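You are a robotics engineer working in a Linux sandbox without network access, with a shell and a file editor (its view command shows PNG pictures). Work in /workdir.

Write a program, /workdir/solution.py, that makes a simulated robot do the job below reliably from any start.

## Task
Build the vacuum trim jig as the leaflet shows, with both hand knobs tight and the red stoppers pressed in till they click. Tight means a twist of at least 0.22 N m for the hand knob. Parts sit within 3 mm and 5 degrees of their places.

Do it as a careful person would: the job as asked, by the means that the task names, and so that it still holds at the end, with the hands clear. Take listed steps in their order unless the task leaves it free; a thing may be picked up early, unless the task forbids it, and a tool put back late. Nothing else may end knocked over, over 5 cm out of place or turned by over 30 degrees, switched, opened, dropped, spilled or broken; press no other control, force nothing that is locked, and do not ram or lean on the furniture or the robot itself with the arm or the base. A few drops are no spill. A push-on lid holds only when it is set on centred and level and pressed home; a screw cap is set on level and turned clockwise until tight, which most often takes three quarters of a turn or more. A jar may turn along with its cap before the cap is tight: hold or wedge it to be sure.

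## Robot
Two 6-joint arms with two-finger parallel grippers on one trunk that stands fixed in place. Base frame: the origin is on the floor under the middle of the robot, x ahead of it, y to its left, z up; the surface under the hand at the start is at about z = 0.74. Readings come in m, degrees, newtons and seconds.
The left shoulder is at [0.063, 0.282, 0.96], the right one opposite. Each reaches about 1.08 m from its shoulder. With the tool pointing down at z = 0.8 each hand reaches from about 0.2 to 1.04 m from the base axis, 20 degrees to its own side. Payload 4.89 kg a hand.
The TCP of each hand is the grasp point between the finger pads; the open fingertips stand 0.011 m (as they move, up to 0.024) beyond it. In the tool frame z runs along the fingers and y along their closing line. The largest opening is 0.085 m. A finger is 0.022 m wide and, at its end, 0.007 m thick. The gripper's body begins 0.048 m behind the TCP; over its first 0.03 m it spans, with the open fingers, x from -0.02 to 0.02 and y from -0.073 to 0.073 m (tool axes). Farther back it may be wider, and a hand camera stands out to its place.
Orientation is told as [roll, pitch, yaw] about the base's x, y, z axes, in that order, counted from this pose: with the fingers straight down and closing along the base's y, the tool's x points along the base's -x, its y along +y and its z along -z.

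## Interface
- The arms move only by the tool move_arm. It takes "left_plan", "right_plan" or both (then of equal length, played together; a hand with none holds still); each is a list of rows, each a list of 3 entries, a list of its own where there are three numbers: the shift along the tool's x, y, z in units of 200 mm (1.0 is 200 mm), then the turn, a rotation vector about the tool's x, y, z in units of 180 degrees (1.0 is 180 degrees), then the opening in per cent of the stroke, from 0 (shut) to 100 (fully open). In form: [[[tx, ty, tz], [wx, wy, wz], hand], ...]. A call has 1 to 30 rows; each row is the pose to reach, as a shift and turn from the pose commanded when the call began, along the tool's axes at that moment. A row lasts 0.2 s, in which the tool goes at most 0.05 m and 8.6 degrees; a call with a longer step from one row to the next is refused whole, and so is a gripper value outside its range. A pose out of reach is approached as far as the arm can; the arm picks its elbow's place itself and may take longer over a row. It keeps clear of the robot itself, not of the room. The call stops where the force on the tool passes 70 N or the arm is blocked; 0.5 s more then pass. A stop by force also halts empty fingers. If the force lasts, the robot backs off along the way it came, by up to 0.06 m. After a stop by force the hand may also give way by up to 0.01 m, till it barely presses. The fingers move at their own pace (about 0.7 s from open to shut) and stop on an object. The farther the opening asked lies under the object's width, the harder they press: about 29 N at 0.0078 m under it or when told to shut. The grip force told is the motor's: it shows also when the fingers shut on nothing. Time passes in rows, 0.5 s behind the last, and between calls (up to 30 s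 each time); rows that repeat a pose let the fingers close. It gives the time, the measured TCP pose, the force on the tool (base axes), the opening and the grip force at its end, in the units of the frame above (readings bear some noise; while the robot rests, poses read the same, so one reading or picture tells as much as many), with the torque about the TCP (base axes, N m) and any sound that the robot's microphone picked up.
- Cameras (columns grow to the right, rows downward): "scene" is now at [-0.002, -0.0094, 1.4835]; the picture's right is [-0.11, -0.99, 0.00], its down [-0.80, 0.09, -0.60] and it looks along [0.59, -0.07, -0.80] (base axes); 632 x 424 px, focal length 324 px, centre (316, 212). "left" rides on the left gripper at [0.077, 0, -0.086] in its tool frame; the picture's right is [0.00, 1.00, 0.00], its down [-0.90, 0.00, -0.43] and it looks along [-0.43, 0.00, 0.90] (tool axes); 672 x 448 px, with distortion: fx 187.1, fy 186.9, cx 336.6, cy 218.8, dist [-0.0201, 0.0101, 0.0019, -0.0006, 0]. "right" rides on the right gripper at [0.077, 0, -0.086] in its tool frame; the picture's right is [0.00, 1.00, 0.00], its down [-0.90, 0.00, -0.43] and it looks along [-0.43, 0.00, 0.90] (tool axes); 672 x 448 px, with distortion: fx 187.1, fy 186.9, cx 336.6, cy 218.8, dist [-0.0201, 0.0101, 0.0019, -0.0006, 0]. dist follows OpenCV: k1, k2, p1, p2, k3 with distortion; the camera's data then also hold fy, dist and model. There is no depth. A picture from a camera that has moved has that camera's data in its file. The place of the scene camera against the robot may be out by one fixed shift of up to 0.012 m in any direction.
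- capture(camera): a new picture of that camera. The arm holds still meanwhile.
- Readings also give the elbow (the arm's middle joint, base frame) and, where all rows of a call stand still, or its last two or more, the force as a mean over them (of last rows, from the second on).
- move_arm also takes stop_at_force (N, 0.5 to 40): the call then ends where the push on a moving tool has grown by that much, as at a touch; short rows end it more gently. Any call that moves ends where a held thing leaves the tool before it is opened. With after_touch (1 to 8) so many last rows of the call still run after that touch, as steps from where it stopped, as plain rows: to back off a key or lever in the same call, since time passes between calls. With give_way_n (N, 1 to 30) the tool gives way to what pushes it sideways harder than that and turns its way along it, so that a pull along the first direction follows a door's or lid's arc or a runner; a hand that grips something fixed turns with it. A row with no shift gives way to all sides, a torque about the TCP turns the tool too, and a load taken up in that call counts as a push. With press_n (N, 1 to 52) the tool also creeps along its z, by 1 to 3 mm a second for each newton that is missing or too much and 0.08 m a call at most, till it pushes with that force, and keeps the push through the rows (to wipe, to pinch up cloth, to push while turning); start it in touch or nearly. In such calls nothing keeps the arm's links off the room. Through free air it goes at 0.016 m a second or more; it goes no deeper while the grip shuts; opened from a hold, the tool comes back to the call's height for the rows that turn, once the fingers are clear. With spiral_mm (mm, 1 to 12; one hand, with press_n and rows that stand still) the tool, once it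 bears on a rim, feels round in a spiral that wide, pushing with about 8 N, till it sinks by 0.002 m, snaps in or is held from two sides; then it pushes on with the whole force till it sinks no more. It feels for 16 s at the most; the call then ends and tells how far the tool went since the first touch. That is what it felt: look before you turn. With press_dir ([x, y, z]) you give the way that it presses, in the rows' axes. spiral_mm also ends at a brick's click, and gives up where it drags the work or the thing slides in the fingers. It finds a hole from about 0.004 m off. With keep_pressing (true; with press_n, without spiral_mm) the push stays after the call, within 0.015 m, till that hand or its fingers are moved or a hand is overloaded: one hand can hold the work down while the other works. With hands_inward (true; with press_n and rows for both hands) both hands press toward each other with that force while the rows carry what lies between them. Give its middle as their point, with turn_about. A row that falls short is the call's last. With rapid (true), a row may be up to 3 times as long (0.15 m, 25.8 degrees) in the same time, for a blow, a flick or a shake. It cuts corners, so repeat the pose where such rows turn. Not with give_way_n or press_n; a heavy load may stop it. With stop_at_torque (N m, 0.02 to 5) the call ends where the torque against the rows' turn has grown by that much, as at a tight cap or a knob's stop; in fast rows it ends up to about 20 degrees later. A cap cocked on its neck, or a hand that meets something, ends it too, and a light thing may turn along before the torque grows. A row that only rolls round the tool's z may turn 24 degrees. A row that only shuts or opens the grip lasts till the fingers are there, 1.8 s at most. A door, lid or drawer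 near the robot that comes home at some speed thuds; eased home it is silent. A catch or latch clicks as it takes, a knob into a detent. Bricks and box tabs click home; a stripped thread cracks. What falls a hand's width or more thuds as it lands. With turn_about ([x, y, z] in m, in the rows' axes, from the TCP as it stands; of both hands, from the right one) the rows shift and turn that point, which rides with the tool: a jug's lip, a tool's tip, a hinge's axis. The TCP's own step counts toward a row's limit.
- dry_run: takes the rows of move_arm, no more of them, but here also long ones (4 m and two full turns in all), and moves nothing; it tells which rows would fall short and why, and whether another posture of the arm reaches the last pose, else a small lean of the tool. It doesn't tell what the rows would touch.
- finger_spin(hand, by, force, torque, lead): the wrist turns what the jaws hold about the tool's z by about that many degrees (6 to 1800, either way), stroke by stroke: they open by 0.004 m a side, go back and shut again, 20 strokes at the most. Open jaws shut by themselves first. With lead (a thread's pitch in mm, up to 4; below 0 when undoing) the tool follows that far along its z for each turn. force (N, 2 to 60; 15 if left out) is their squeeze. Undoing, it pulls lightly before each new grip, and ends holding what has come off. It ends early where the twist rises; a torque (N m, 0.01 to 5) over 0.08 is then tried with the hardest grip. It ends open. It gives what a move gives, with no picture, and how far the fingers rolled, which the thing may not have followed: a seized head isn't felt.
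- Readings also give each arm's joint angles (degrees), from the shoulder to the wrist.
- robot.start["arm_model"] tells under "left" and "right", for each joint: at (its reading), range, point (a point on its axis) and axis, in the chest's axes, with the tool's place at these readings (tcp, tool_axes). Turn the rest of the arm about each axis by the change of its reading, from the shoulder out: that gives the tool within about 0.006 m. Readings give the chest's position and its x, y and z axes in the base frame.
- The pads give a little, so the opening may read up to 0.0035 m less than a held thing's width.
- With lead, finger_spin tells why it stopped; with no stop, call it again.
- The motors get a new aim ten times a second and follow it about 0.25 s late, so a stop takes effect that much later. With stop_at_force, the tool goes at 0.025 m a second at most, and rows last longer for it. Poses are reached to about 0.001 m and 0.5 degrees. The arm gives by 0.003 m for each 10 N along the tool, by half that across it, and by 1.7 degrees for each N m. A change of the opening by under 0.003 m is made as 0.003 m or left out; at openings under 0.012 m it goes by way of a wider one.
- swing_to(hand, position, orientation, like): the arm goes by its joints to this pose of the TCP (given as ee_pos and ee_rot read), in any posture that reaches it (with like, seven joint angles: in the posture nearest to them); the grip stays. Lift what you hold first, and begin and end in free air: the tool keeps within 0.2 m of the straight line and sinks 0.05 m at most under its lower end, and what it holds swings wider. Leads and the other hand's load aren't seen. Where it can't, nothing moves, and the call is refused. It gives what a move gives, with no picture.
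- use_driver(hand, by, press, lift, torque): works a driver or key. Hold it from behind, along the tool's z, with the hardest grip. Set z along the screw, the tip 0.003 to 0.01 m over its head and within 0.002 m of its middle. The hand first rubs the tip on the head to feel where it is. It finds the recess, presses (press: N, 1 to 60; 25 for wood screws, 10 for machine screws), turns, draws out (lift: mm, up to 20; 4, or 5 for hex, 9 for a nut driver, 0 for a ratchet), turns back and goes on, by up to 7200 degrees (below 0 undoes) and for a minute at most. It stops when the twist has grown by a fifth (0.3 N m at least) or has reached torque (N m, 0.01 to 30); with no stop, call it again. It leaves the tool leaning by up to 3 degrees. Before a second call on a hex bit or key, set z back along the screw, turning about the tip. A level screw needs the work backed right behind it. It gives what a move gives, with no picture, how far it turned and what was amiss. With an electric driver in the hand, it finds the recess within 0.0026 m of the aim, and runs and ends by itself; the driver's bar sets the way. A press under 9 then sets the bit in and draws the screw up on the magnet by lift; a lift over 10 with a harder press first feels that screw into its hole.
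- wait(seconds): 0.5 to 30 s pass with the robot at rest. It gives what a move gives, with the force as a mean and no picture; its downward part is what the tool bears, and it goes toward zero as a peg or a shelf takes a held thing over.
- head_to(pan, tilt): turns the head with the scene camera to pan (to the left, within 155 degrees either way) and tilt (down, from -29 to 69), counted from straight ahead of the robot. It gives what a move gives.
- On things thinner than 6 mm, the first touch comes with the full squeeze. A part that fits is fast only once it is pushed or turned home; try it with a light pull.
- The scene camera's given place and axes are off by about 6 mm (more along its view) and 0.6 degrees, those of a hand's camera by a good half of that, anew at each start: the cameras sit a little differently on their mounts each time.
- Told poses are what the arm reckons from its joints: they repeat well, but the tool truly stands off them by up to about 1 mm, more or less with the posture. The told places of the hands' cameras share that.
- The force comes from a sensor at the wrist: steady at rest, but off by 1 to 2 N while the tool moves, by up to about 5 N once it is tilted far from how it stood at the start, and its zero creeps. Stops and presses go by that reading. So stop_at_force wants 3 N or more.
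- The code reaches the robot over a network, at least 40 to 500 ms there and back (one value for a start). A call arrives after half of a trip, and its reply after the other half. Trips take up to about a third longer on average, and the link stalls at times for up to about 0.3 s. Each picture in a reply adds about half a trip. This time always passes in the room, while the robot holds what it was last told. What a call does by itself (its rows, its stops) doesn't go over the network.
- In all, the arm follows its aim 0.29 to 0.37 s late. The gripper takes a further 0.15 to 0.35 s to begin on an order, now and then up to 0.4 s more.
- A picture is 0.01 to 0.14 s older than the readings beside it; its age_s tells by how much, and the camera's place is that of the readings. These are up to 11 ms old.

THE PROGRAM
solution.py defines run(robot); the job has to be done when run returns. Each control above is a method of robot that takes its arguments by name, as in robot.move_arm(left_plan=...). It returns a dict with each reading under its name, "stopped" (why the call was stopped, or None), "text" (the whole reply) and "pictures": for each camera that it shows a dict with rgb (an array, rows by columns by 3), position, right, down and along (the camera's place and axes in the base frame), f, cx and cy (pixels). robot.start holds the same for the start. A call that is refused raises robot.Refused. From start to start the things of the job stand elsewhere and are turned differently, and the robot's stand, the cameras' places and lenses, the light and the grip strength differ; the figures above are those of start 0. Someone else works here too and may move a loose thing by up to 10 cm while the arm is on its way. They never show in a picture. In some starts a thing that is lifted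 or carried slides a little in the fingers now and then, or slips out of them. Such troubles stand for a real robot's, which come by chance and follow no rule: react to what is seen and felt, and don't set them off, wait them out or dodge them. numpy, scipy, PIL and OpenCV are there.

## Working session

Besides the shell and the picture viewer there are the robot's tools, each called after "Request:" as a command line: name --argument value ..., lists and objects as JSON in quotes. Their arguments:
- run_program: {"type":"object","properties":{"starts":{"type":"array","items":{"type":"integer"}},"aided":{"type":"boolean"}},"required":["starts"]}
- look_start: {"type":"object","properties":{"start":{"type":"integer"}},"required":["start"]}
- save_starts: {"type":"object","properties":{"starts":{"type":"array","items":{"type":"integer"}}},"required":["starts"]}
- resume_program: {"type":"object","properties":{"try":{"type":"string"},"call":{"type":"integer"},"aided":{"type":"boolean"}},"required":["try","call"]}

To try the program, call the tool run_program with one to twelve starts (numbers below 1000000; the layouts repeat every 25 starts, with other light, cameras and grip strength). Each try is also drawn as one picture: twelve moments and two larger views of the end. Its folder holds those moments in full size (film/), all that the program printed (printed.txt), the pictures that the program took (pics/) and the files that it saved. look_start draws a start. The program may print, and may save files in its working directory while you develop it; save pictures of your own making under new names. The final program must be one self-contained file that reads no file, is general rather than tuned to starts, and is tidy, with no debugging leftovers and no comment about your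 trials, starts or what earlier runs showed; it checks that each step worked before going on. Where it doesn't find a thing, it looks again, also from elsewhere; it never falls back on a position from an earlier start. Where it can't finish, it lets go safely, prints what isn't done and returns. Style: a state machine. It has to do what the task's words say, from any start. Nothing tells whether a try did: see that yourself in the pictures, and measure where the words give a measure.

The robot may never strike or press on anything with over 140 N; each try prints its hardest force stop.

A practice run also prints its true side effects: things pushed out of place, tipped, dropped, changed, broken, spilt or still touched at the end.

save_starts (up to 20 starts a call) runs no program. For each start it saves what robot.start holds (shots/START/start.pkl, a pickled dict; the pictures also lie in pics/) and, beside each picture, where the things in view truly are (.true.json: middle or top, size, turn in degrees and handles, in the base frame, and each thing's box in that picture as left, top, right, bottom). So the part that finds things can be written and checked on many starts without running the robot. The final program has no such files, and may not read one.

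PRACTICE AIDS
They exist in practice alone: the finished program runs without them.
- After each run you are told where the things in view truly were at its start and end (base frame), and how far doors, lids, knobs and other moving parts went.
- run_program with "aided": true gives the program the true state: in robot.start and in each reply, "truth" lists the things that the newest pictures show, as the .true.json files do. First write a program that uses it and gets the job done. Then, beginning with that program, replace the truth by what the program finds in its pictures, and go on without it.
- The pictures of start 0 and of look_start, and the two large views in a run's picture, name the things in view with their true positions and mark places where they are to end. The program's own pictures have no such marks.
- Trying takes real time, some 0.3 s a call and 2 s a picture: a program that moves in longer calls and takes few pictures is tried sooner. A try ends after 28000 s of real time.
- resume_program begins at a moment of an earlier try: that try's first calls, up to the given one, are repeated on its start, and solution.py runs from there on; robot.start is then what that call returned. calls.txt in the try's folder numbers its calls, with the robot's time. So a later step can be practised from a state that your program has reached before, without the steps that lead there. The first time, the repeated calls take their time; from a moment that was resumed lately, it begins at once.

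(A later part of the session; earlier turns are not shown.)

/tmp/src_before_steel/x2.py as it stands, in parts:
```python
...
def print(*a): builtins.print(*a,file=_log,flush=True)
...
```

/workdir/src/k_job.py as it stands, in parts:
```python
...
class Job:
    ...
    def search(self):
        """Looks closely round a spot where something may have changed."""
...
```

```bash
cd /workdir; cat src/e_view.py
```

```text
# ---------------------------------------------------------------- pictures

HUES = {'red': (-20, 17, 0.35), 'brown': (17, 51, 0.2), 'board': (42, 63, 0.22), 'wood': (48, 92, 0.17),
        'brass': (66, 110, 0.35), 'yellow': (68, 110, 0.38), 'green': (125, 175, 0.22)}
GLOSS = 3.0    # the weight of steel's lights and shades against its edges and its colour


def ramp(value, low, high):
    return np.clip((value - low) / (high - low), 0, 1)


def likeness(colour, rgb):
    """How well pixels, scaled so that the bench is 1, agree with a material's colour: from 0 to 1."""
    red, green, blue = np.moveaxis(np.log(np.maximum(rgb, 0) + 0.08), -1, 0)
    light, depth = (red + green + blue) / 3, np.hypot(red - green, green - blue)
    if colour == 'black':
        return ramp(light, 0, -0.5) * ramp(depth + 0.25 * np.minimum(light, 0), 0.2, 0.08)
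    if colour == 'steel':
        return ramp(depth + 0.15 * np.minimum(light, 0), 0.36, 0.16) * ramp(light, -1.2, -0.7)
    if colour == 'grey':
        return ramp(depth, 0.26, 0.12)
    if colour == 'white':
        return ramp(np.minimum(np.minimum(red, green), blue), 0.05, 0.45)
    hue = np.degrees(np.arctan2(green - blue, red - green))
    low, high, least = HUES[colour]
    least = least * (1 - 0.55 * ramp(light, 0.3, 0.6))
    return ramp(hue, low - 4, low + 4) * ramp(hue, high + 4, high - 4) * ramp(depth, 0.7 * least, 1.3 * least)


def worth_of(colour, rgb, strange):
    """What pixels say for a part of a colour: much where they agree with it and nothing else explains them."""
    alike = likeness(colour, rgb)
    if colour == 'steel':
        return strange * (0.2 + 0.55 * alike * ramp(rgb.mean(-1), 0.7, 1.3)) - 0.6 * (1 - alike) * (1 - strange)
    against, favour = {'wood': (0.3, 0.05), 'black': (0.5, 0.45)}.get(colour, (0.6, 0.6))
    return favour * alike * strange - against * (1 - alike)


def edge_field(image, scale):
    """Edge strength from 0 to 1 as a vector at twice the edge normal's angle, in two channels."""
    dx, dy = (cv2.Sobel(image, cv2.CV_32F, *order, scale=1 / 8) for order in ((1, 0), (0, 1)))
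    xx, yy, xy = (dx * dx).sum(-1), (dy * dy).sum(-1), (dx * dy).sum(-1)
    return np.dstack([xx - yy, 2 * xy]) / (xx + yy + scale ** 2)[..., None]


def read(image, pixels, mode=cv2.INTER_LINEAR):
    return cv2.remap(image, np.float32(pixels), None, mode, borderMode=cv2.BORDER_REPLICATE)


def doubled(along):
    """The edge field that edges with these directions in the picture would give."""
    x, y = np.moveaxis(unit(along), -1, 0)
    return np.stack([y * y - x * x, -2 * x * y], -1)


class Camera:
    """What stays the same from picture to picture: a camera's place on its hand and its colour of the bench."""

    def __init__(self):
        self.mount = CAMERA_MOUNT.copy()
        self.white = np.full(3, 128, np.float32)

    def balance(self, views, points):
        """Takes the commonest colour at these points of the bench as neutral."""
        samples = []
        for view in views:
            pixels = view.project(points)
            samples.append(view.sample(pixels[None])[0][view.shows(pixels)] * self.white)
        samples = np.concatenate(samples) + 1
        samples = samples[samples[:, 1] > 0.5 * np.median(samples[:, 1])]
        tints = np.diff(np.log(samples), axis=1)
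        tint = np.zeros(2)
        for width in (0.25, 0.2, 0.15, 0.1, 0.07, 0.05, 0.05):
            near = np.linalg.norm(tints - tint, axis=1) < width
            tint = np.median(tints[near], axis=0) if near.any() else tint
        self.white = np.float32(np.median(samples[near] if near.any() else samples, axis=0))


class View:
    """One picture, and where it was taken from."""

    def __init__(self, picture, camera, width=None):
        self.rgb, self.camera = picture['rgb'], camera
        told = pose(picture['position'], np.array([picture[k] for k in ('right', 'down', 'along')]).T)
        told[:3, :3] = from_rotvec(rotvec(told[:3, :3]))
        self.tool = told @ inverse(CAMERA_MOUNT)
        self.focal = np.array([picture['f'], picture.get('fy', picture['f'])])
        self.centre = np.array([picture['cx'], picture['cy']])
        self.distortion = picture.get('dist', np.zeros(5))
        self.width = width
        self.known_edges = self.strange = self.shine = None
        self.mask_fingers()

    @property
    def place(self):
        return self.tool @ self.camera.mount

    @property
    def eye(self):
        return self.place[:3, 3]

    @cached_property
    def smooth(self):
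        return cv2.GaussianBlur(self.rgb.astype(np.float32), (0, 0), 0.6)

    def mask_fingers(self):
        hidden = np.zeros(self.rgb.shape[:2], np.uint8)
        for corners in [] if self.width is None else finger_hulls(self.width):
            local = apply(inverse(self.camera.mount), corners)
            pixels = local[:, :2] / np.maximum(local[:, 2:], 0.004) * self.focal + self.centre
            cv2.fillConvexPoly(hidden, cv2.convexHull(np.rint(pixels).astype(np.int32)), 1)
        self.open = np.pad(cv2.dilate(hidden, np.ones((5, 5), np.uint8))[3:-3, 3:-3] == 0, 3)

    def project(self, points):
        local = apply(inverse(self.place), points)
        depth = np.maximum(local[..., 2], 0.2 * np.hypot(local[..., 0], local[..., 1]) + 1e-6)
        x, y = local[..., 0] / depth, local[..., 1] / depth
        k1, k2, p1, p2, _ = self.distortion
        r = x * x + y * y
        gain = 1 + r * (k1 + k2 * r)
        bent = np.stack([x * gain + 2 * p1 * x * y + p2 * (r + 2 * x * x),
                         y * gain + 2 * p2 * x * y + p1 * (r + 2 * y * y)], -1)
        return bent * self.focal + self.centre

    def shows(self, pixels):
        column, row = (np.clip(np.rint(pixels[..., k]), 0, self.open.shape[1 - k] - 1).astype(int) for k in (0, 1))
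        return self.open[row, column]

    def sees(self, points, others=()):
        seen = self.shows(self.project(points))
        seen[seen] = ~hidden_by(others, points[seen], self.eye)
        return seen

    def sample(self, pixels, mode=cv2.INTER_LINEAR):
        return read(self.smooth, pixels, mode) / self.camera.white

    def discounting(self, known):
        """This view, with maps of the edges that known things make and of the pixels that they don't explain."""
        view, rgb = copy(self), self.smooth / self.camera.white
        view.known_edges = np.zeros((*self.open.shape, 2), np.float32)
        usual, bare = np.zeros(self.open.shape, np.float32), self.open.copy()
        for thing in known:
            if not self.shows(self.project(apply(thing.pose, thing.shape.edges[:, :3]))).any():
                continue
            points, along, _ = visible_edges(self, thing, [t for t in known if t is not thing])
            pixels, half = self.project(points), along * thing.shape.spacing * MM / 2
            ends = np.stack([self.project(points - half), self.project(points + half)], 1)
            for (a, b), direction in zip(np.rint(ends).astype(int).tolist(), doubled(ends[:, 1] - pixels).tolist()):
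                cv2.line(view.known_edges, a, b, direction, 4)
            cover = self.cover([apply(thing.pose, piece) for piece in thing.shape.pieces])
            bare &= cv2.erode(cover, np.ones((5, 5), np.uint8)) == 0
            inside = cv2.dilate(cover, np.ones((5, 5), np.uint8)) > 0
            for colour in set(thing.shape.colours) - {None}:
                usual[inside] = np.maximum(usual[inside], likeness(colour, rgb[inside]))
            usual[self.cover([apply(thing.pose, outline) for outline in thing.shape.prints]) > 0] = 2
        light = np.log(rgb.mean(2) + 0.08)
        grey = np.float32(likeness('grey', rgb) * bare)
        level = cv2.GaussianBlur(light * grey, (0, 0), 20) / (cv2.GaussianBlur(grey, (0, 0), 20) + 1e-3)
        view.strange = np.float32(1 - np.maximum(usual, grey * ramp(np.abs(light - level + 0.04), 0.36, 0.16)))
        view.shine = np.float32(np.clip(light - level, -0.5, 0.5 * likeness('steel', rgb)) * (1 - np.minimum(usual, 1)))
        return view

    def cover(self, hulls):
        """A mask of the pixels that convex bodies cover."""
        mask = np.zeros(self.rgb.shape[:2], np.uint8)
        for corners in hulls:
            pixels = self.project(np.r_[corners, (corners + np.roll(corners, 1, 0)) / 2])
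            cv2.fillConvexPoly(mask, cv2.convexHull(np.rint(pixels).astype(np.int32)), 1)
        return mask


class Thing:
    """A part or a piece of the bench's furniture, and where it is."""

    def __init__(self, kind, T):
        self.kind, self.shape, self.pose = kind, SHAPES[kind], T

    @property
    def middle(self):
        return apply(self.pose, self.shape.middle)

    @property
    def corners(self):
        return apply(self.pose, self.shape.corners)

    def touches(self, point, margin):
        local = apply(inverse(self.pose), point)[:, None]
        return any(np.maximum(normals @ local - high, low - normals @ local).max() < margin
                   for normals, low, high in self.shape.solids)


def clearance(hull, poses, things, enough=0.015):
    """For each piece of a hull and each of its poses: how far it is from the things and the bench, up to enough."""
    least = np.zeros((hull.corners.shape[1], len(poses)))
    for first in range(0, len(poses), 1000):
        batch, part = poses[first:first + 1000], least[:, first:first + 1000]
        extent = hull.corners @ np.float32(batch[:, :3, :3]).transpose(2, 1, 0).reshape(3, -1)
        low, high = (bound.reshape(-1, 3, len(batch)) + batch[:, :3, 3].T for bound in (extent.min(0), extent.max(0)))
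        part[:] = np.minimum(low[:, 2] - TABLE, enough)
        for thing in things:
            corners = thing.corners[..., None]
            near = ((low < corners.max(0) + enough) & (high > corners.min(0) - enough)).all(1).any(0)
            if near.any():
                part[:, near] = np.minimum(part[:, near], thing.shape.hull.distance(hull, inverse(thing.pose) @ batch[near]))
    return least


def hidden_by(things, points, eye):
    """Whether any of the things lies between the points and the eye."""
    hidden = np.zeros(len(points), bool)
    sights = unit(points - eye)
    for thing in things:
        towards = thing.middle - eye
        near = np.flatnonzero((sights @ towards) ** 2 > towards @ towards - thing.shape.radius ** 2)
        if len(near):
            back = inverse(thing.pose)
            hidden[near] |= thing.shape.hides(apply(back, points[near]), apply(back, eye))
    return hidden


# ---------------------------------------------------------------- fitting shapes to pictures

def visible_edges(view, thing, others):
    """Points on the edges that a view shows of a thing, their directions, and the lengths they stand for."""
    T = thing.pose
    points, along, length = (a[0] for a in thing.shape.outline(apply(inverse(T), view.eye)[None]))
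    points, along = apply(T, points), along @ T[:3, :3].T
    seen = length > 0
    seen[seen] = view.sees(points[seen], others)
    return points[seen], along[seen], length[seen]


def edge_offsets(view, thing, reach, others=()):
    """Looks across each visible edge of a thing, by reach pixels, for the edge in the picture.

    Gives a row for each edge point: the point, how its offset grows as it moves (pixels per m),
    the offset, how clear the edge is there, and the length that the point stands for.
    """
    points, along, length = visible_edges(view, thing, others)
    if not len(points):
        return np.zeros((0, 9))
    pixels = view.project(points)
    rates = (view.project(points[:, None] + np.eye(3) * 1e-4) - pixels[:, None]) / 1e-4
    tangent = np.einsum('ni,nij->nj', along, rates)
    span = np.minimum(np.linalg.norm(tangent, axis=1) * length / 3, 1.5)
    tangent = unit(tangent)
    normal = tangent[:, ::-1] * (1, -1)
    span *= view.shows(pixels + 2 * normal) & view.shows(pixels - 2 * normal)
    if view.known_edges is not None:
        known = read(view.known_edges, pixels[None], cv2.INTER_NEAREST)[0]
        span *= ramp((known * doubled(tangent)).sum(1), 0.85, 0.4)
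    steps = np.arange(-np.ceil(reach * 2) - 3, np.ceil(reach * 2) + 4) / 2
    line = pixels[:, None] + steps[:, None] * normal[:, None]
    before, after = (view.sample(line + side * tangent[:, None], cv2.INTER_CUBIC) for side in (-0.6, 0.6))
    profile = (before + after) / 2
    slope = np.linalg.norm(profile[:, 2:] - profile[:, :-2], axis=2)
    skew = np.linalg.norm(after - before, axis=2)[:, 2:-2] / 1.2
    left, middle, right = slope[:, :-2], slope[:, 1:-1], slope[:, 2:]
    clear = np.maximum(middle ** 2 - 1.5 * skew ** 2, 0) / (middle ** 2 + 0.05 ** 2)
    clear *= (middle >= left) & (middle >= right)
    pick = np.arange(len(points)), (clear * middle ** 0.3 * np.exp(-(steps[2:-2] / reach) ** 2)).argmax(1)
    bend = np.maximum(2 * middle[pick] - left[pick] - right[pick], 1e-6)
    offset = steps[2:-2][pick[1]] + np.clip((right[pick] - left[pick]) / bend / 4, -0.25, 0.25)
    return np.c_[points, np.einsum('nij,nj->ni', rates, normal), offset, clear[pick], span]


def levers(rows, about):
    """How the offsets of edge points grow with a shift and a turn about a point."""
    return np.c_[rows[:, 3:6], np.cross(rows[:, :3] - about, rows[:, 3:6])]


def robust_step(J, rows, reach, prior, pull=0):
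    """Least squares that lets go of stray edges; prior and pull draw the answer to where it is expected."""
    offset, step = rows[:, 6], np.zeros(J.shape[1])
    for _ in range(4):
        weight = rows[:, 7] * rows[:, 8] / (1 + ((offset - J @ step) / (0.35 * reach)) ** 2) ** 2
        step = np.linalg.solve(J.T @ (J * weight[:, None]) + prior, J.T @ (weight * offset) + pull)
    return step


def twisted(T, twist, about):
    R = from_rotvec(twist[3:])
    return pose(R @ (T[:3, 3] - about) + about + twist[:3], R @ T[:3, :3])


def spread(shift, degrees):
    """Expected errors of a pose along and about three axes."""
    return np.r_[np.broadcast_to(shift, 3), np.radians(np.broadcast_to(degrees, 3))]


FLAT = spread((0.02, 0.02, 1e-5), (0.001, 0.001, 10))
NUDGED = spread((0.003, 0.003, 1e-5), (0.001, 0.001, 3))
FREE = spread(0.01, 20)
WIDE, NEAR = (7, 5, 3.5, 2.5, 1.8, 1.4), (3.5, 2.5, 1.8, 1.4, 1.4)


def refine(views, group, errors, reaches, others=(), axes=np.eye(3)):
    """Moves a group of things as one body till their edges lie on those in the pictures."""
    turned = np.kron(np.eye(2), axes)
    prior, total = turned @ np.diag(errors ** -2.0) @ turned.T, np.zeros(6)
    for reach in reaches:
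        about = group[0].middle
        rows = np.concatenate([edge_offsets(view, thing, reach, [t for t in (*group, *others) if t is not thing])
                               for view in views for thing in group])
        step = robust_step(levers(rows, about), rows, reach, prior, -prior @ total)
        total += step
        for thing in group:
            thing.pose = twisted(thing.pose, step, about)


def fitted(views, kind, T, errors, reaches, others):
    """A thing of a kind, refined from a pose."""
    thing = Thing(kind, T)
    refine(views, [thing], errors, reaches, others)
    return thing


def calibrate(views, things, reaches):
    """Finds where the cameras truly sit on the hands, together with things that lie flat on the bench."""
    cameras = list(dict.fromkeys(view.camera for view in views))
    prior = np.diag(np.concatenate([FLAT] * len(things) + [spread(0.006, 0.3)] * len(cameras)) ** -2.0)
    for reach in reaches:
        blocks, jacobians = [], []
        for view in views:
            for k, thing in enumerate(things):
                rows = edge_offsets(view, thing, reach, [t for t in things if t is not thing])
                J = np.zeros((len(rows), len(things) + len(cameras), 6))
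                J[:, k] = levers(rows, thing.middle)
                J[:, len(things) + cameras.index(view.camera)] = (
                    -levers(rows, view.eye) @ np.kron(np.eye(2), view.place[:3, :3]))
                blocks.append(rows)
                jacobians.append(J.reshape(len(rows), len(prior)))
        steps = robust_step(np.concatenate(jacobians), np.concatenate(blocks), reach, prior).reshape(-1, 6)
        for thing, step in zip(things, steps):
            thing.pose = twisted(thing.pose, step, thing.middle)
        for camera, step in zip(cameras, steps[len(things):]):
            camera.mount = camera.mount @ pose(step[:3], from_rotvec(step[3:]))
    for view in views:
        view.mask_fingers()


class Rating:
    """How well pictures bear out a thing at its pose: the shares of its edges and its colour that they show."""

    def __init__(self, views, thing, others=()):
        found = agreed = self.length = self.area = self.evidence = 0.0
        shape = thing.shape
        self.gloss = 0  #D
        for view in views:
            rows = edge_offsets(view, thing, 1.4, others)
            pixels = view.project(rows[:, :3])
            crowd = np.exp(-((pixels[:, None] - pixels) ** 2).sum(-1) / 4) @ rows[:, 8] * 0.85
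            length = rows[:, 8] / np.maximum(crowd, 1)
            found += length @ (rows[:, 7] * np.exp(-rows[:, 6] ** 2))
            self.length += length.sum()
            points = apply(thing.pose, shape.faces[:, :3])
            area = shape.showing(apply(inverse(thing.pose), view.eye)[None])[0]
            area[area > 0] *= view.sees(points[area > 0], others)
            area *= (view.focal[0] / np.linalg.norm(points - view.eye, axis=1) / 3) ** 2
            if view.shine is not None and 'steel' in shape.colours:
                gleam = shape.gleam(apply(inverse(thing.pose), view.eye)[None], thing.pose[None, 2, :3], area[None])[0]
                self.evidence += GLOSS * gleam @ read(view.shine, view.project(points)[None])[0]
                self.gloss += gleam @ read(view.shine, view.project(points)[None])[0]  #D
            for colour in set(shape.colours[area > 0]):
                mine = (shape.colours == colour) & (area > 0)
                pixels = view.project(points[mine])[None]
                rgb, strange = view.sample(pixels)[0], 1 if view.strange is None else read(view.strange, pixels)[0]
                agreed += area[mine] @ likeness(colour, rgb)
                self.evidence += area[mine] @ worth_of(colour, rgb, np.maximum(strange, 0))
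            self.area += area.sum()
        self.edges = found / max(self.length, 1)
        self.colour = agreed / max(self.area, 1)
        self.evidence += found - 0.3 * self.length
        self.borne_out = self.edges + 0.5 * self.colour > 0.88
```

```bash
cd /workdir; cat > /tmp/p.py <<'EOF'
import re,glob
for f in sorted(glob.glob('runs/04*/log.txt')):
    last=None; out=[]
    for l in open(f):
        if 'base seen' in l: last=l
        if 'SEATED' in l and re.search('SEATED (nest|gasket|long wall|hose wall|baffle|plain wall|crown)',l):
            k=re.search('SEATED ([a-z ]+) ',l).group(1)
            b=re.findall(r'-?\d+\.?\d*',last.split('base seen')[1])
            lv=re.findall(r'-?\d+\.?\d*',l.split('level')[1])
            out.append('%s L%s e%s b(%.1f,%.1f,%.1f) o(%.1f,%.1f,%.1f)'%(k[:4],b[6],b[7][1:],*map(float,b[:3]),*map(float,lv[:3])))
    print(f[5:17]); print('   '+'\n   '.join(' | '.join(out[i:i+3]) for i in range(0,len(out),3)))
EOF
python /tmp/p.py
```

```text
040_start100
   long L373 e.80 b(-0.2,0.3,0.3) o(-0.2,-0.0,0.1) | long L411 e.74 b(-0.1,0.1,-0.3) o(0.1,0.7,0.1) | hose L844 e.69 b(-0.2,0.0,-0.1) o(0.3,0.2,-0.0)
   baff L969 e.68 b(0.2,-0.1,0.2) o(0.5,-0.0,0.0) | plai L1036 e.68 b(0.0,0.6,0.6) o(0.3,0.7,0.1) | gask L366 e.59 b(-0.1,0.1,-0.4) o(0.5,0.6,0.4)
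   nest L177 e.81 b(0.2,-0.6,-0.4) o(-0.4,0.3,0.6) | crow L604 e.83 b(-0.3,-0.2,-0.1) o(0.3,0.0,0.1)
040_start103
   long L390 e.76 b(-0.1,-0.1,0.3) o(0.1,0.1,0.0) | long L468 e.75 b(-0.0,-0.1,0.5) o(-0.1,0.4,0.1) | hose L850 e.68 b(-0.2,0.0,0.7) o(0.2,-0.1,-0.0)
   baff L822 e.72 b(0.2,0.1,0.3) o(0.2,-0.1,0.0) | plai L962 e.48 b(0.1,0.3,0.7) o(0.5,-0.0,-0.0) | plai L866 e.46 b(-0.1,-0.4,0.5) o(-0.5,0.0,-0.0)
040_start114
   long L384 e.72 b(-0.3,-0.1,0.3) o(0.0,0.4,0.1) | long L373 e.69 b(0.1,-0.1,0.5) o(0.3,0.4,0.0) | hose L941 e.77 b(0.0,0.1,0.3) o(0.4,0.3,-0.0)
   baff L890 e.67 b(0.3,0.0,0.2) o(-0.1,-0.3,0.0) | plai L1007 e.65 b(-0.3,0.2,0.1) o(0.2,-0.3,-0.0) | gask L438 e.53 b(-0.6,0.0,0.5) o(0.7,-0.8,-0.1)
   nest L152 e.75 b(-0.6,-1.2,-0.7) o(-0.0,1.1,0.8) | crow L629 e.70 b(-0.0,-0.3,-0.9) o(0.5,0.8,0.3)
040_start116
   
041_start112
   long L402 e.75 b(0.3,0.1,0.5) o(-0.4,0.1,0.2) | long L443 e.76 b(0.1,-0.1,0.3) o(0.4,-0.2,0.2) | hose L906 e.72 b(0.2,0.2,0.8) o(-0.2,0.2,0.1)
   baff L935 e.58 b(0.3,-0.2,0.9) o(0.4,0.2,-0.0) | plai L1024 e.76 b(-0.1,0.1,0.2) o(0.3,-0.0,-0.0) | gask L402 e.60 b(0.0,-0.6,0.1) o(0.1,0.5,-0.0)
   nest L174 e.39 b(0.3,-1.7,-1.3) o(-0.9,1.4,1.2) | crow L648 e.68 b(-0.2,0.2,-1.1) o(0.4,-1.6,-0.1) | crow L653 e.66 b(-0.4,-0.3,-1.3) o(-0.1,-1.5,-0.1)
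   crow L649 e.76 b(-0.1,0.2,-0.8) o(0.6,-0.8,-0.1) | crow L682 e.73 b(0.2,-0.1,-0.4) o(-0.6,-1.6,0.1) | crow L647 e.79 b(0.1,0.1,-0.6) o(-0.9,0.1,0.1)
041_start117
   long L403 e.77 b(0.2,-0.1,0.0) o(-0.4,0.3,0.1) | long L455 e.75 b(-0.0,-0.0,0.2) o(0.1,0.4,0.1) | hose L824 e.75 b(0.1,0.0,0.2) o(0.3,-0.5,-0.0)
   baff L935 e.68 b(-0.1,0.1,0.0) o(-0.1,-0.3,-0.0) | plai L1044 e.72 b(-0.1,0.1,-0.1) o(-0.1,-0.1,-0.0) | gask L342 e.58 b(-0.2,-0.3,-0.3) o(0.4,0.4,0.3)
   nest L211 e.78 b(0.4,-0.1,-0.1) o(-0.1,0.1,0.3) | crow L641 e.87 b(0.3,0.1,-0.2) o(-0.6,-0.2,0.2)
041_start128
   long L394 e.73 b(0.2,-0.1,0.3) o(-0.3,-0.3,0.0) | long L483 e.77 b(0.0,-0.1,0.2) o(-0.1,-0.1,0.1) | hose L843 e.71 b(0.1,0.1,0.5) o(-0.4,0.0,0.0)
   baff L844 e.72 b(0.0,-0.0,0.2) o(0.1,0.4,-0.0) | plai L941 e.72 b(0.2,0.1,-0.0) o(-0.2,-0.0,0.1) | gask L412 e.68 b(-0.1,0.1,-0.0) o(0.2,-0.3,0.1)
   nest L210 e.54 b(-0.9,-0.3,-1.1) o(-0.6,0.3,1.0)
041_start141
   long L430 e.78 b(-0.2,-0.1,0.1) o(-0.2,0.5,0.1) | long L389 e.72 b(-0.1,-0.1,0.5) o(-0.5,0.7,0.0) | hose L897 e.77 b(0.1,-0.1,0.4) o(0.2,0.5,0.0)
   baff L942 e.75 b(-0.0,-0.0,-0.1) o(-0.6,0.6,0.0) | plai L788 e.71 b(-0.5,-0.1,-0.3) o(-0.7,0.9,0.1) | gask L342 e.72 b(-0.3,-0.1,0.2) o(0.0,0.6,0.0)
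   nest L208 e.83 b(-2.0,-0.4,0.4) o(1.3,0.1,0.2)
042_start101
   long L400 e.86 b(-0.1,-0.0,0.1) o(-0.2,-0.2,0.2) | long L472 e.84 b(0.1,-0.0,-0.1) o(-0.3,0.0,0.1) | hose L969 e.81 b(-0.2,-0.0,0.1) o(-0.3,0.2,-0.0)
   baff L946 e.77 b(0.0,0.3,0.1) o(-0.2,0.1,-0.0) | plai L1069 e.78 b(0.1,0.3,0.3) o(0.2,-0.6,-0.1) | gask L484 e.79 b(0.2,0.1,0.2) o(-0.8,-0.2,-0.0)
   nest L156 e.80 b(-0.3,-0.5,0.1) o(-0.9,0.3,0.1) | crow L603 e.86 b(-0.1,-0.0,-0.3) o(-0.6,0.4,0.0)
042_start102
   
042_start110
   long L384 e.83 b(0.1,-0.1,0.1) o(0.1,0.2,0.1) | long L385 e.78 b(-0.2,0.1,0.4) o(-0.4,0.3,0.1) | hose L909 e.82 b(0.0,-0.1,0.1) o(0.2,0.0,0.1)
   baff L783 e.72 b(-0.1,0.4,0.2) o(0.6,0.5,0.0) | plai L981 e.71 b(-0.2,0.2,0.3) o(0.4,-0.2,0.1) | gask L437 e.78 b(-0.6,-0.1,0.1) o(1.3,0.4,0.1)
   nest L131 e.69 b(1.6,-2.3,-0.3) o(-1.6,1.6,0.4)
042_start122
   long L392 e.81 b(0.0,0.3,0.1) o(0.2,0.1,0.1) | long L556 e.74 b(-0.1,0.1,-0.1) o(0.2,-0.0,0.0) | hose L933 e.73 b(-0.1,0.2,0.4) o(0.4,-0.1,0.1)
   baff L922 e.66 b(-0.2,-0.1,-0.0) o(-0.1,-0.1,-0.0) | plai L1050 e.73 b(-0.1,-0.1,0.0) o(0.3,-0.7,-0.0) | gask L454 e.57 b(0.1,-0.1,-0.1) o(0.3,0.1,0.1)
   nest L207 e.39 b(0.7,-0.7,-1.4) o(-0.7,0.8,1.0) | crow L629 e.73 b(0.3,0.2,-1.0) o(-0.5,0.2,0.4)
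042_start124
   long L367 e.65 b(-0.5,-0.2,0.8) o(0.3,0.1,0.1) | long L386 e.57 b(-0.1,-0.1,0.9) o(-0.3,-0.2,0.0) | hose L920 e.65 b(-0.2,-0.2,0.9) o(-0.2,-0.3,0.0)
   baff L920 e.70 b(0.2,-0.4,0.3) o(0.2,-0.6,-0.0) | plai L1034 e.73 b(-0.2,0.1,0.3) o(-0.1,-0.5,-0.0) | gask L337 e.59 b(1.0,0.5,0.1) o(-1.0,0.0,0.0)
   nest L187 e.88 b(-0.2,-0.5,-0.0) o(0.3,-0.0,0.3) | crow L607 e.79 b(-0.1,0.1,0.0) o(-0.5,-0.4,0.3)
042_start140
   long L381 e.79 b(0.0,0.1,-0.2) o(0.1,-0.4,0.1) | long L445 e.75 b(-0.1,-0.2,0.3) o(0.0,0.2,0.1) | hose L920 e.77 b(0.0,-0.2,0.0) o(-0.1,0.2,0.1)
   baff L971 e.72 b(-0.0,0.2,0.1) o(-0.3,0.4,0.0) | plai L1020 e.71 b(-0.2,0.0,0.0) o(0.1,-0.0,0.0) | gask L402 e.52 b(-0.1,-0.0,0.1) o(-0.6,0.1,-0.1)
   nest L121 e.50 b(0.7,-1.1,-0.1) o(-0.8,0.9,0.0)
042_start153
   long L390 e.70 b(0.2,0.2,0.3) o(-0.3,-0.2,0.0) | long L466 e.79 b(-0.2,-0.1,0.1) o(0.1,-0.1,0.1) | hose L854 e.71 b(0.0,-0.0,0.4) o(-0.5,0.6,-0.1)
   baff L840 e.65 b(0.0,0.0,0.3) o(-0.6,-0.7,0.0) | plai L923 e.69 b(-0.0,-0.1,0.1) o(-0.6,0.2,0.1) | gask L395 e.62 b(-0.5,0.2,0.3) o(0.1,-0.2,0.1)
   nest L156 e.43 b(-0.4,1.4,-0.9) o(0.3,-1.4,0.7) | crow L599 e.70 b(0.1,-0.2,-0.5) o(-0.4,-0.8,0.2)
042_start166
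   long L376 e.74 b(0.1,-0.2,0.3) o(0.1,0.2,0.0) | long L387 e.70 b(-0.1,-0.0,0.6) o(0.1,-0.3,0.1) | hose L926 e.78 b(-0.1,0.1,-0.0) o(0.3,-0.2,0.0)
   baff L793 e.67 b(-0.1,-0.0,0.3) o(0.2,0.1,0.0) | plai L1043 e.65 b(0.2,-0.1,0.5) o(-0.1,-0.3,-0.0) | gask L388 e.63 b(0.5,0.2,-0.1) o(-0.1,0.6,-0.1)
   nest L154 e.74 b(0.5,-0.6,-0.4) o(0.2,0.4,0.7) | crow L611 e.77 b(-0.3,-0.1,-0.5) o(-0.2,0.7,0.2)
```

```bash
cd /workdir; sed -n 1,164p src/c_parts.py
```

```text
# ---------------------------------------------------------------- the parts

def base_shape():
    shape = Shape(4.0)
    shape.block(350, 190, 3, 25, 'wood', corner=6)
    shape.paint(rounded(160.3, 20), 25, 'yellow', (0, -79))
    shape.prints.append(np.c_[rounded(76, 18) + (0, -79), np.full(5, 25)] * MM)
    for side in (-1, 1):
        shape.paint(rounded(261.2, 17), 25, None, (0, 52 * side))
        shape.paint(circle(16.5), 25, None, (153 * side, 66))
        shape.paint(circle(8.5), 25, None, (153 * side, -66))
        shape.rod(7.7, 30, 112.5, None, (80 * side, 0))
    return shape


def rack_shape():
    shape = Shape(4.0)
    shape.block(340, 90, 0, 19, 'board', corner=5)
    for y in (-24, 24):
        for x, diameter in ((-140, 11.6), (-84, 9.6), (84, 12.7), (140, 17.8)):
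            shape.paint(circle(diameter), 19, None, (x, y))
        for x in (-28, 28):
            shape.rod(6, 19, 25, None, (x, y))
    return shape


def rest_shape():
    shape = Shape(4.0)
    shape.block(80, 16, 0, 4, 'wood')
    for x in (-45, 45):
        shape.block(10, 120, 0, 14, 'wood', at=(x, 0))
    return shape


def leaflet_shape():
    shape = Shape(8.0)
    page = pose((0, -0.0965, 0.002), turn('x', 62))
    shape.block(420, 297, -3, 0, 'white', at=(0, 148.5), frame=page)
    shape.prints.append(apply(page, np.c_[rounded(460, 320) + (0, 155), np.zeros(5)] * MM))
    shape.solid(rounded(420, 100), 0, 160, (0, 47))
    return shape


def backdrop_shape():
    """What the hands keep out of: the back of the bench, where other things stand, and the wall behind it."""
    shape = Shape(8.0)
    shape.solid(rounded(1600, 200), 0, 50, (0, 365))
    shape.solid(rounded(1600, 200), 0, 190, (0, 390))
    shape.solid(rounded(1600, 200), 0, 900, (0, 500))
    return shape


def long_wall_shape():
    """Its three grooves are open at the top and end 8 mm over its foot."""
    shape = Shape(3.0)
    shape.solid(rounded(260, 11), 0, 63, (0, -2.5))
    shape.skin(rounded(260, 16), 0, 63, 'brown')
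    shape.loop(rounded(260, 16), 0)
    top = [(-130, -8), (-130, 8)]
    for x in (-115, 0, 115):
        top += [(x - 8, 8), (x - 8, 3), (x + 8, 3), (x + 8, 8)]
        shape.line([(x - 8, 8, 8), (x + 8, 8, 8)], spacing=2.0)
        groove = (np.abs(shape.faces[:, :3] / MM - (x, 8, 63)) < (8, 5, 55)).all(1)
        shape.colours[groove] = np.where(shape.faces[groove, 4] > 0.5, 'wood', None)
    for a, b in pairwise(top + [(130, 8), (130, -8), (-130, -8)]):
        if a[1] == b[1] == 8:
            shape.solid(rounded(b[0] - a[0], 10), 0, 63, ((a[0] + b[0]) / 2, 3))
        if a[1] != 3:
            shape.line([(*a, 8 * (abs(a[0]) < 130)), (*a, 63)])
        shape.line([(*a, 63), (*b, 63)], spacing=2.0 if np.hypot(*np.subtract(a, b)) < 20 else 4.0)
    return shape


def cross_wall_shape(holes=False, nipple=False):
    shape = Shape(3.0)
    shape.block(15, 97, 0, 55, 'wood')
    if holes:
        for x in (-7.5, 7.5):
            for y in (-22, 22):
                shape.paint(circle(24), x, None, (-24.5, y), ALONG_X)
    if nipple:
        shape.paint(circle(7.5), -7.5, None, (-27, 0), ALONG_X)
        shape.rod(17.5, 7.5, 12, 'brass', (-27, 0), ALONG_X)
        shape.rod(11.5, 12, 29.3, 'brass', (-27, 0), ALONG_X)
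    return shape


def gasket_shape():
    shape = Shape(4.0)
    shape.skin(rounded(260, 120), 0, 4, 'green')
    for z in (0, 4):
        shape.loop(rounded(260, 120), z)
        shape.paint(rounded(132, 88), z, None)
        for side in (-1, 1):
            shape.paint(rounded(13, 88), z, None, (100.5 * side, 0))
    for side in (-1, 1):
        for z in (0, 4):
            shape.paint(circle(9.6), z, None, (80 * side, 0))
        shape.solid(rounded(260, 16), 0, 4, (0, 52 * side))
        shape.solid(rounded(28, 100), 0, 4, (80 * side, 0))
        shape.solid(rounded(23, 100), 0, 4, (118.5 * side, 0))
    return shape


def nest_shape():
    shape = Shape(4.0)
    shape.block(270, 128, 0, 12, 'black', corner=10)
    shape.block(96, 42, 12, 28, 'black', corner=10)
    shape.paint(rounded(250.8, 110.8, 15.9), 12, None)
    shape.paint(rounded(245.2, 105.2, 13.1), 12, 'black')
    for side in (-1, 1):
        shape.paint(circle(9.9), 12, None, (80 * side, 0))
        shape.paint(circle(12), 12, None, (62 * side, -32))
        shape.paint(circle(10.5), 28, None, (28 * side, 0))
    return shape


def crown_shape():
    shape = Shape(2.5)
    shape.block(96, 42, 0, 22, 'yellow', corner=10)
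    shape.paint(rounded(84.3, 30.3, 9.5), 22, None)
    shape.paint(rounded(79.7, 25.7, 7.2), 22, 'yellow')
    for side in (-1, 1):
        for z in (0, 22):
            shape.paint(circle(11), z, None, (28 * side, 0))
    return shape


def turned_shape(colour, steps, bore=None):
    """A round part from its steps, each a diameter and the height of its top."""
    shape, low = Shape(1.8), 0
    for diameter, high in steps:
        shape.rod(diameter, low, high, colour)
        low = high
    for z in (0, low) if bore else ():
        shape.paint(circle(bore), z, None)
    return shape


def ball_shape():
    shape = turned_shape('steel', [(7.5, 14), (15.5, 24), (6, 28.5)])
    shape.ball(12, 34, 'steel')
    return shape


def knob_shape():
    shape = Shape(2.2)
    shape.rod(18, 0, 2, 'brass')
    shape.paint(circle(8), 0, None)
    shape.rod(19.6, 2, 14, 'black')
    shape.block(44, 12, 14, 30, 'black', corner=3, bevel=0.4)
    return shape


SHAPES = {'base': base_shape(), 'rack': rack_shape(), 'rest': rest_shape(), 'leaflet': leaflet_shape(),
          'backdrop': backdrop_shape(), 'long wall': long_wall_shape(),
          'plain wall': cross_wall_shape(), 'baffle': cross_wall_shape(holes=True),
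          'hose wall': cross_wall_shape(nipple=True), 'gasket': gasket_shape(), 'nest': nest_shape(),
          'crown': crown_shape(), 'ball': ball_shape(), 'knob': knob_shape(),
          'bushing': turned_shape('brass', [(15.6, 15.5), (24, 24)], bore=9.3),
          'stopper': turned_shape('red', [(10.6, 9), (17.6, 21)]),
          'ring': turned_shape('steel', [(22, 10)], bore=8.6), 'dowel': turned_shape('steel', [(9.2, 34)])}
```

```bash
cd /workdir; ls runs/042_start153/see_* | awk -F_ '{print $3"_"$4}' | tr '\n' ' ' | cut -c1-1500; cat tools/see.py tools/pk.py
```

```text
0066_survey.pkl 0070_inspect.pkl 0073_fetch.pkl 0077_hold.pkl 0085_hold.pkl 0087_seated.pkl 0091_inspect.pkl 0093_fetch.pkl 0097_hold.pkl 0103_hold.pkl 0105_seated.pkl 0109_inspect.pkl 0111_fetch.pkl 0115_hold.pkl 0125_hold.pkl 0127_seated.pkl 0131_inspect.pkl 0133_fetch.pkl 0137_hold.pkl 0142_hold.pkl 0144_seated.pkl 0146_fetch.pkl 0150_hold.pkl 0161_hold.pkl 0163_hold.pkl 0177_hold.pkl 0179_seated.pkl 0181_fetch.pkl 0185_hold.pkl 0193_survey.pkl 0196_fetch.pkl 0200_hold.pkl 0208_hold.pkl 0210_seated.pkl 0213_fetch.pkl 0217_hold.pkl 0222_hold.pkl 0224_hold.pkl 0226_seated.pkl 0229_fetch.pkl 0233_hold.pkl 0239_hold.pkl 0241_hold.pkl 0243_seated.pkl 0245_fetch.pkl 0249_hold.pkl 0254_hold.pkl 0256_hold.pkl 0258_seated.pkl 0261_fetch.pkl 0266_hold.pkl 0275_survey.pkl 0277_fetch.pkl 0281_hold.pkl 0288_hold.pkl 0290_hold.pkl 0292_seated.pkl 0294_fetch.pkl 0298_hold.pkl 0308_hold.pkl 0310_hold.pkl 0312_seated.pkl 0326_inspect.pkl 0328_fetch.pkl 0341_survey.pkl 0345_inspect.pkl 0347_fetch.pkl 0358_survey.pkl 0362_inspect.pkl 0364_fetch.pkl 0368_hold.pkl 0377_hold.pkl 0383_hold.pkl 0387_hold.pkl 0394_hold.pkl 0403_hold.pkl 0412_hold.pkl 0423_hold.pkl 0429_inspect.pkl 0431_fetch.pkl 0435_hold.pkl 0441_hold.pkl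 0443_seated.pkl 0448_inspect.pkl 0450_fetch.pkl 0454_hold.pkl 0463_hold.pkl 0467_hold.pkl 0471_hold.pkl 0477_hold.pkl 0482_hold.pkl 0486_hold.pkl 0492_hold.pkl 0498_inspect.pkl 0501_fetch.pkl 0505_hold.pkl 0510_hold.pkl 0517_hold.pkl 0521_hold.pkl 0523_seated.pkl 0529_inspect.pk
from lib import *
import os
os.chdir('/tmp'); exec(open('/workdir/src/y_dev.py').read().split('SAVE_AT =')[0].replace("open('log.txt', 'w')","None"))
Thing.__module__='x'
# usage: see.py run pattern [crop mm] [cols] [scale]
run=sys.argv[1]; files=[f for p in sys.argv[2].split(',') for f in sorted(glob.glob('/workdir/runs/%s*/see_%s*.pkl'%(run,p)))]
crop=eval(sys.argv[3]) if len(sys.argv)>3 else None; cols=int(sys.argv[4]) if len(sys.argv)>4 else 2; scale=float(sys.argv[5]) if len(sys.argv)>5 else 1
ims=[]
for f in files:
    views,things=undump(f)
    for v in views[:6]:
        ims.append(label(draw(v,things if os.environ.get('RAW') is None else [],scale,crop),os.path.basename(f)[4:-4]))
sheet(ims,cols); print(len(ims))
from lib import *
import os
os.chdir('/tmp'); exec(open('/workdir/src/y_dev.py').read().split('SAVE_AT =')[0].replace("open('log.txt', 'w')","None"))
Thing.__module__='x'
def note(*a): pass
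def seen(run,pat):
    return [(os.path.basename(f)[4:-4],*undump(f)) for p in pat.split(',') for f in sorted(glob.glob('/workdir/runs/%s*/see_%s*.pkl'%(run,p)))]
View.shine=None
```

```bash
cd /workdir/tools; export OMP_NUM_THREADS=1 OPENBLAS_NUM_THREADS=1; python see.py 042_start153 0312,0298,0443,0368 None 2 1.3
```

```text
   0.0 began Sat Dec 26 22:24:20 2026
4
```

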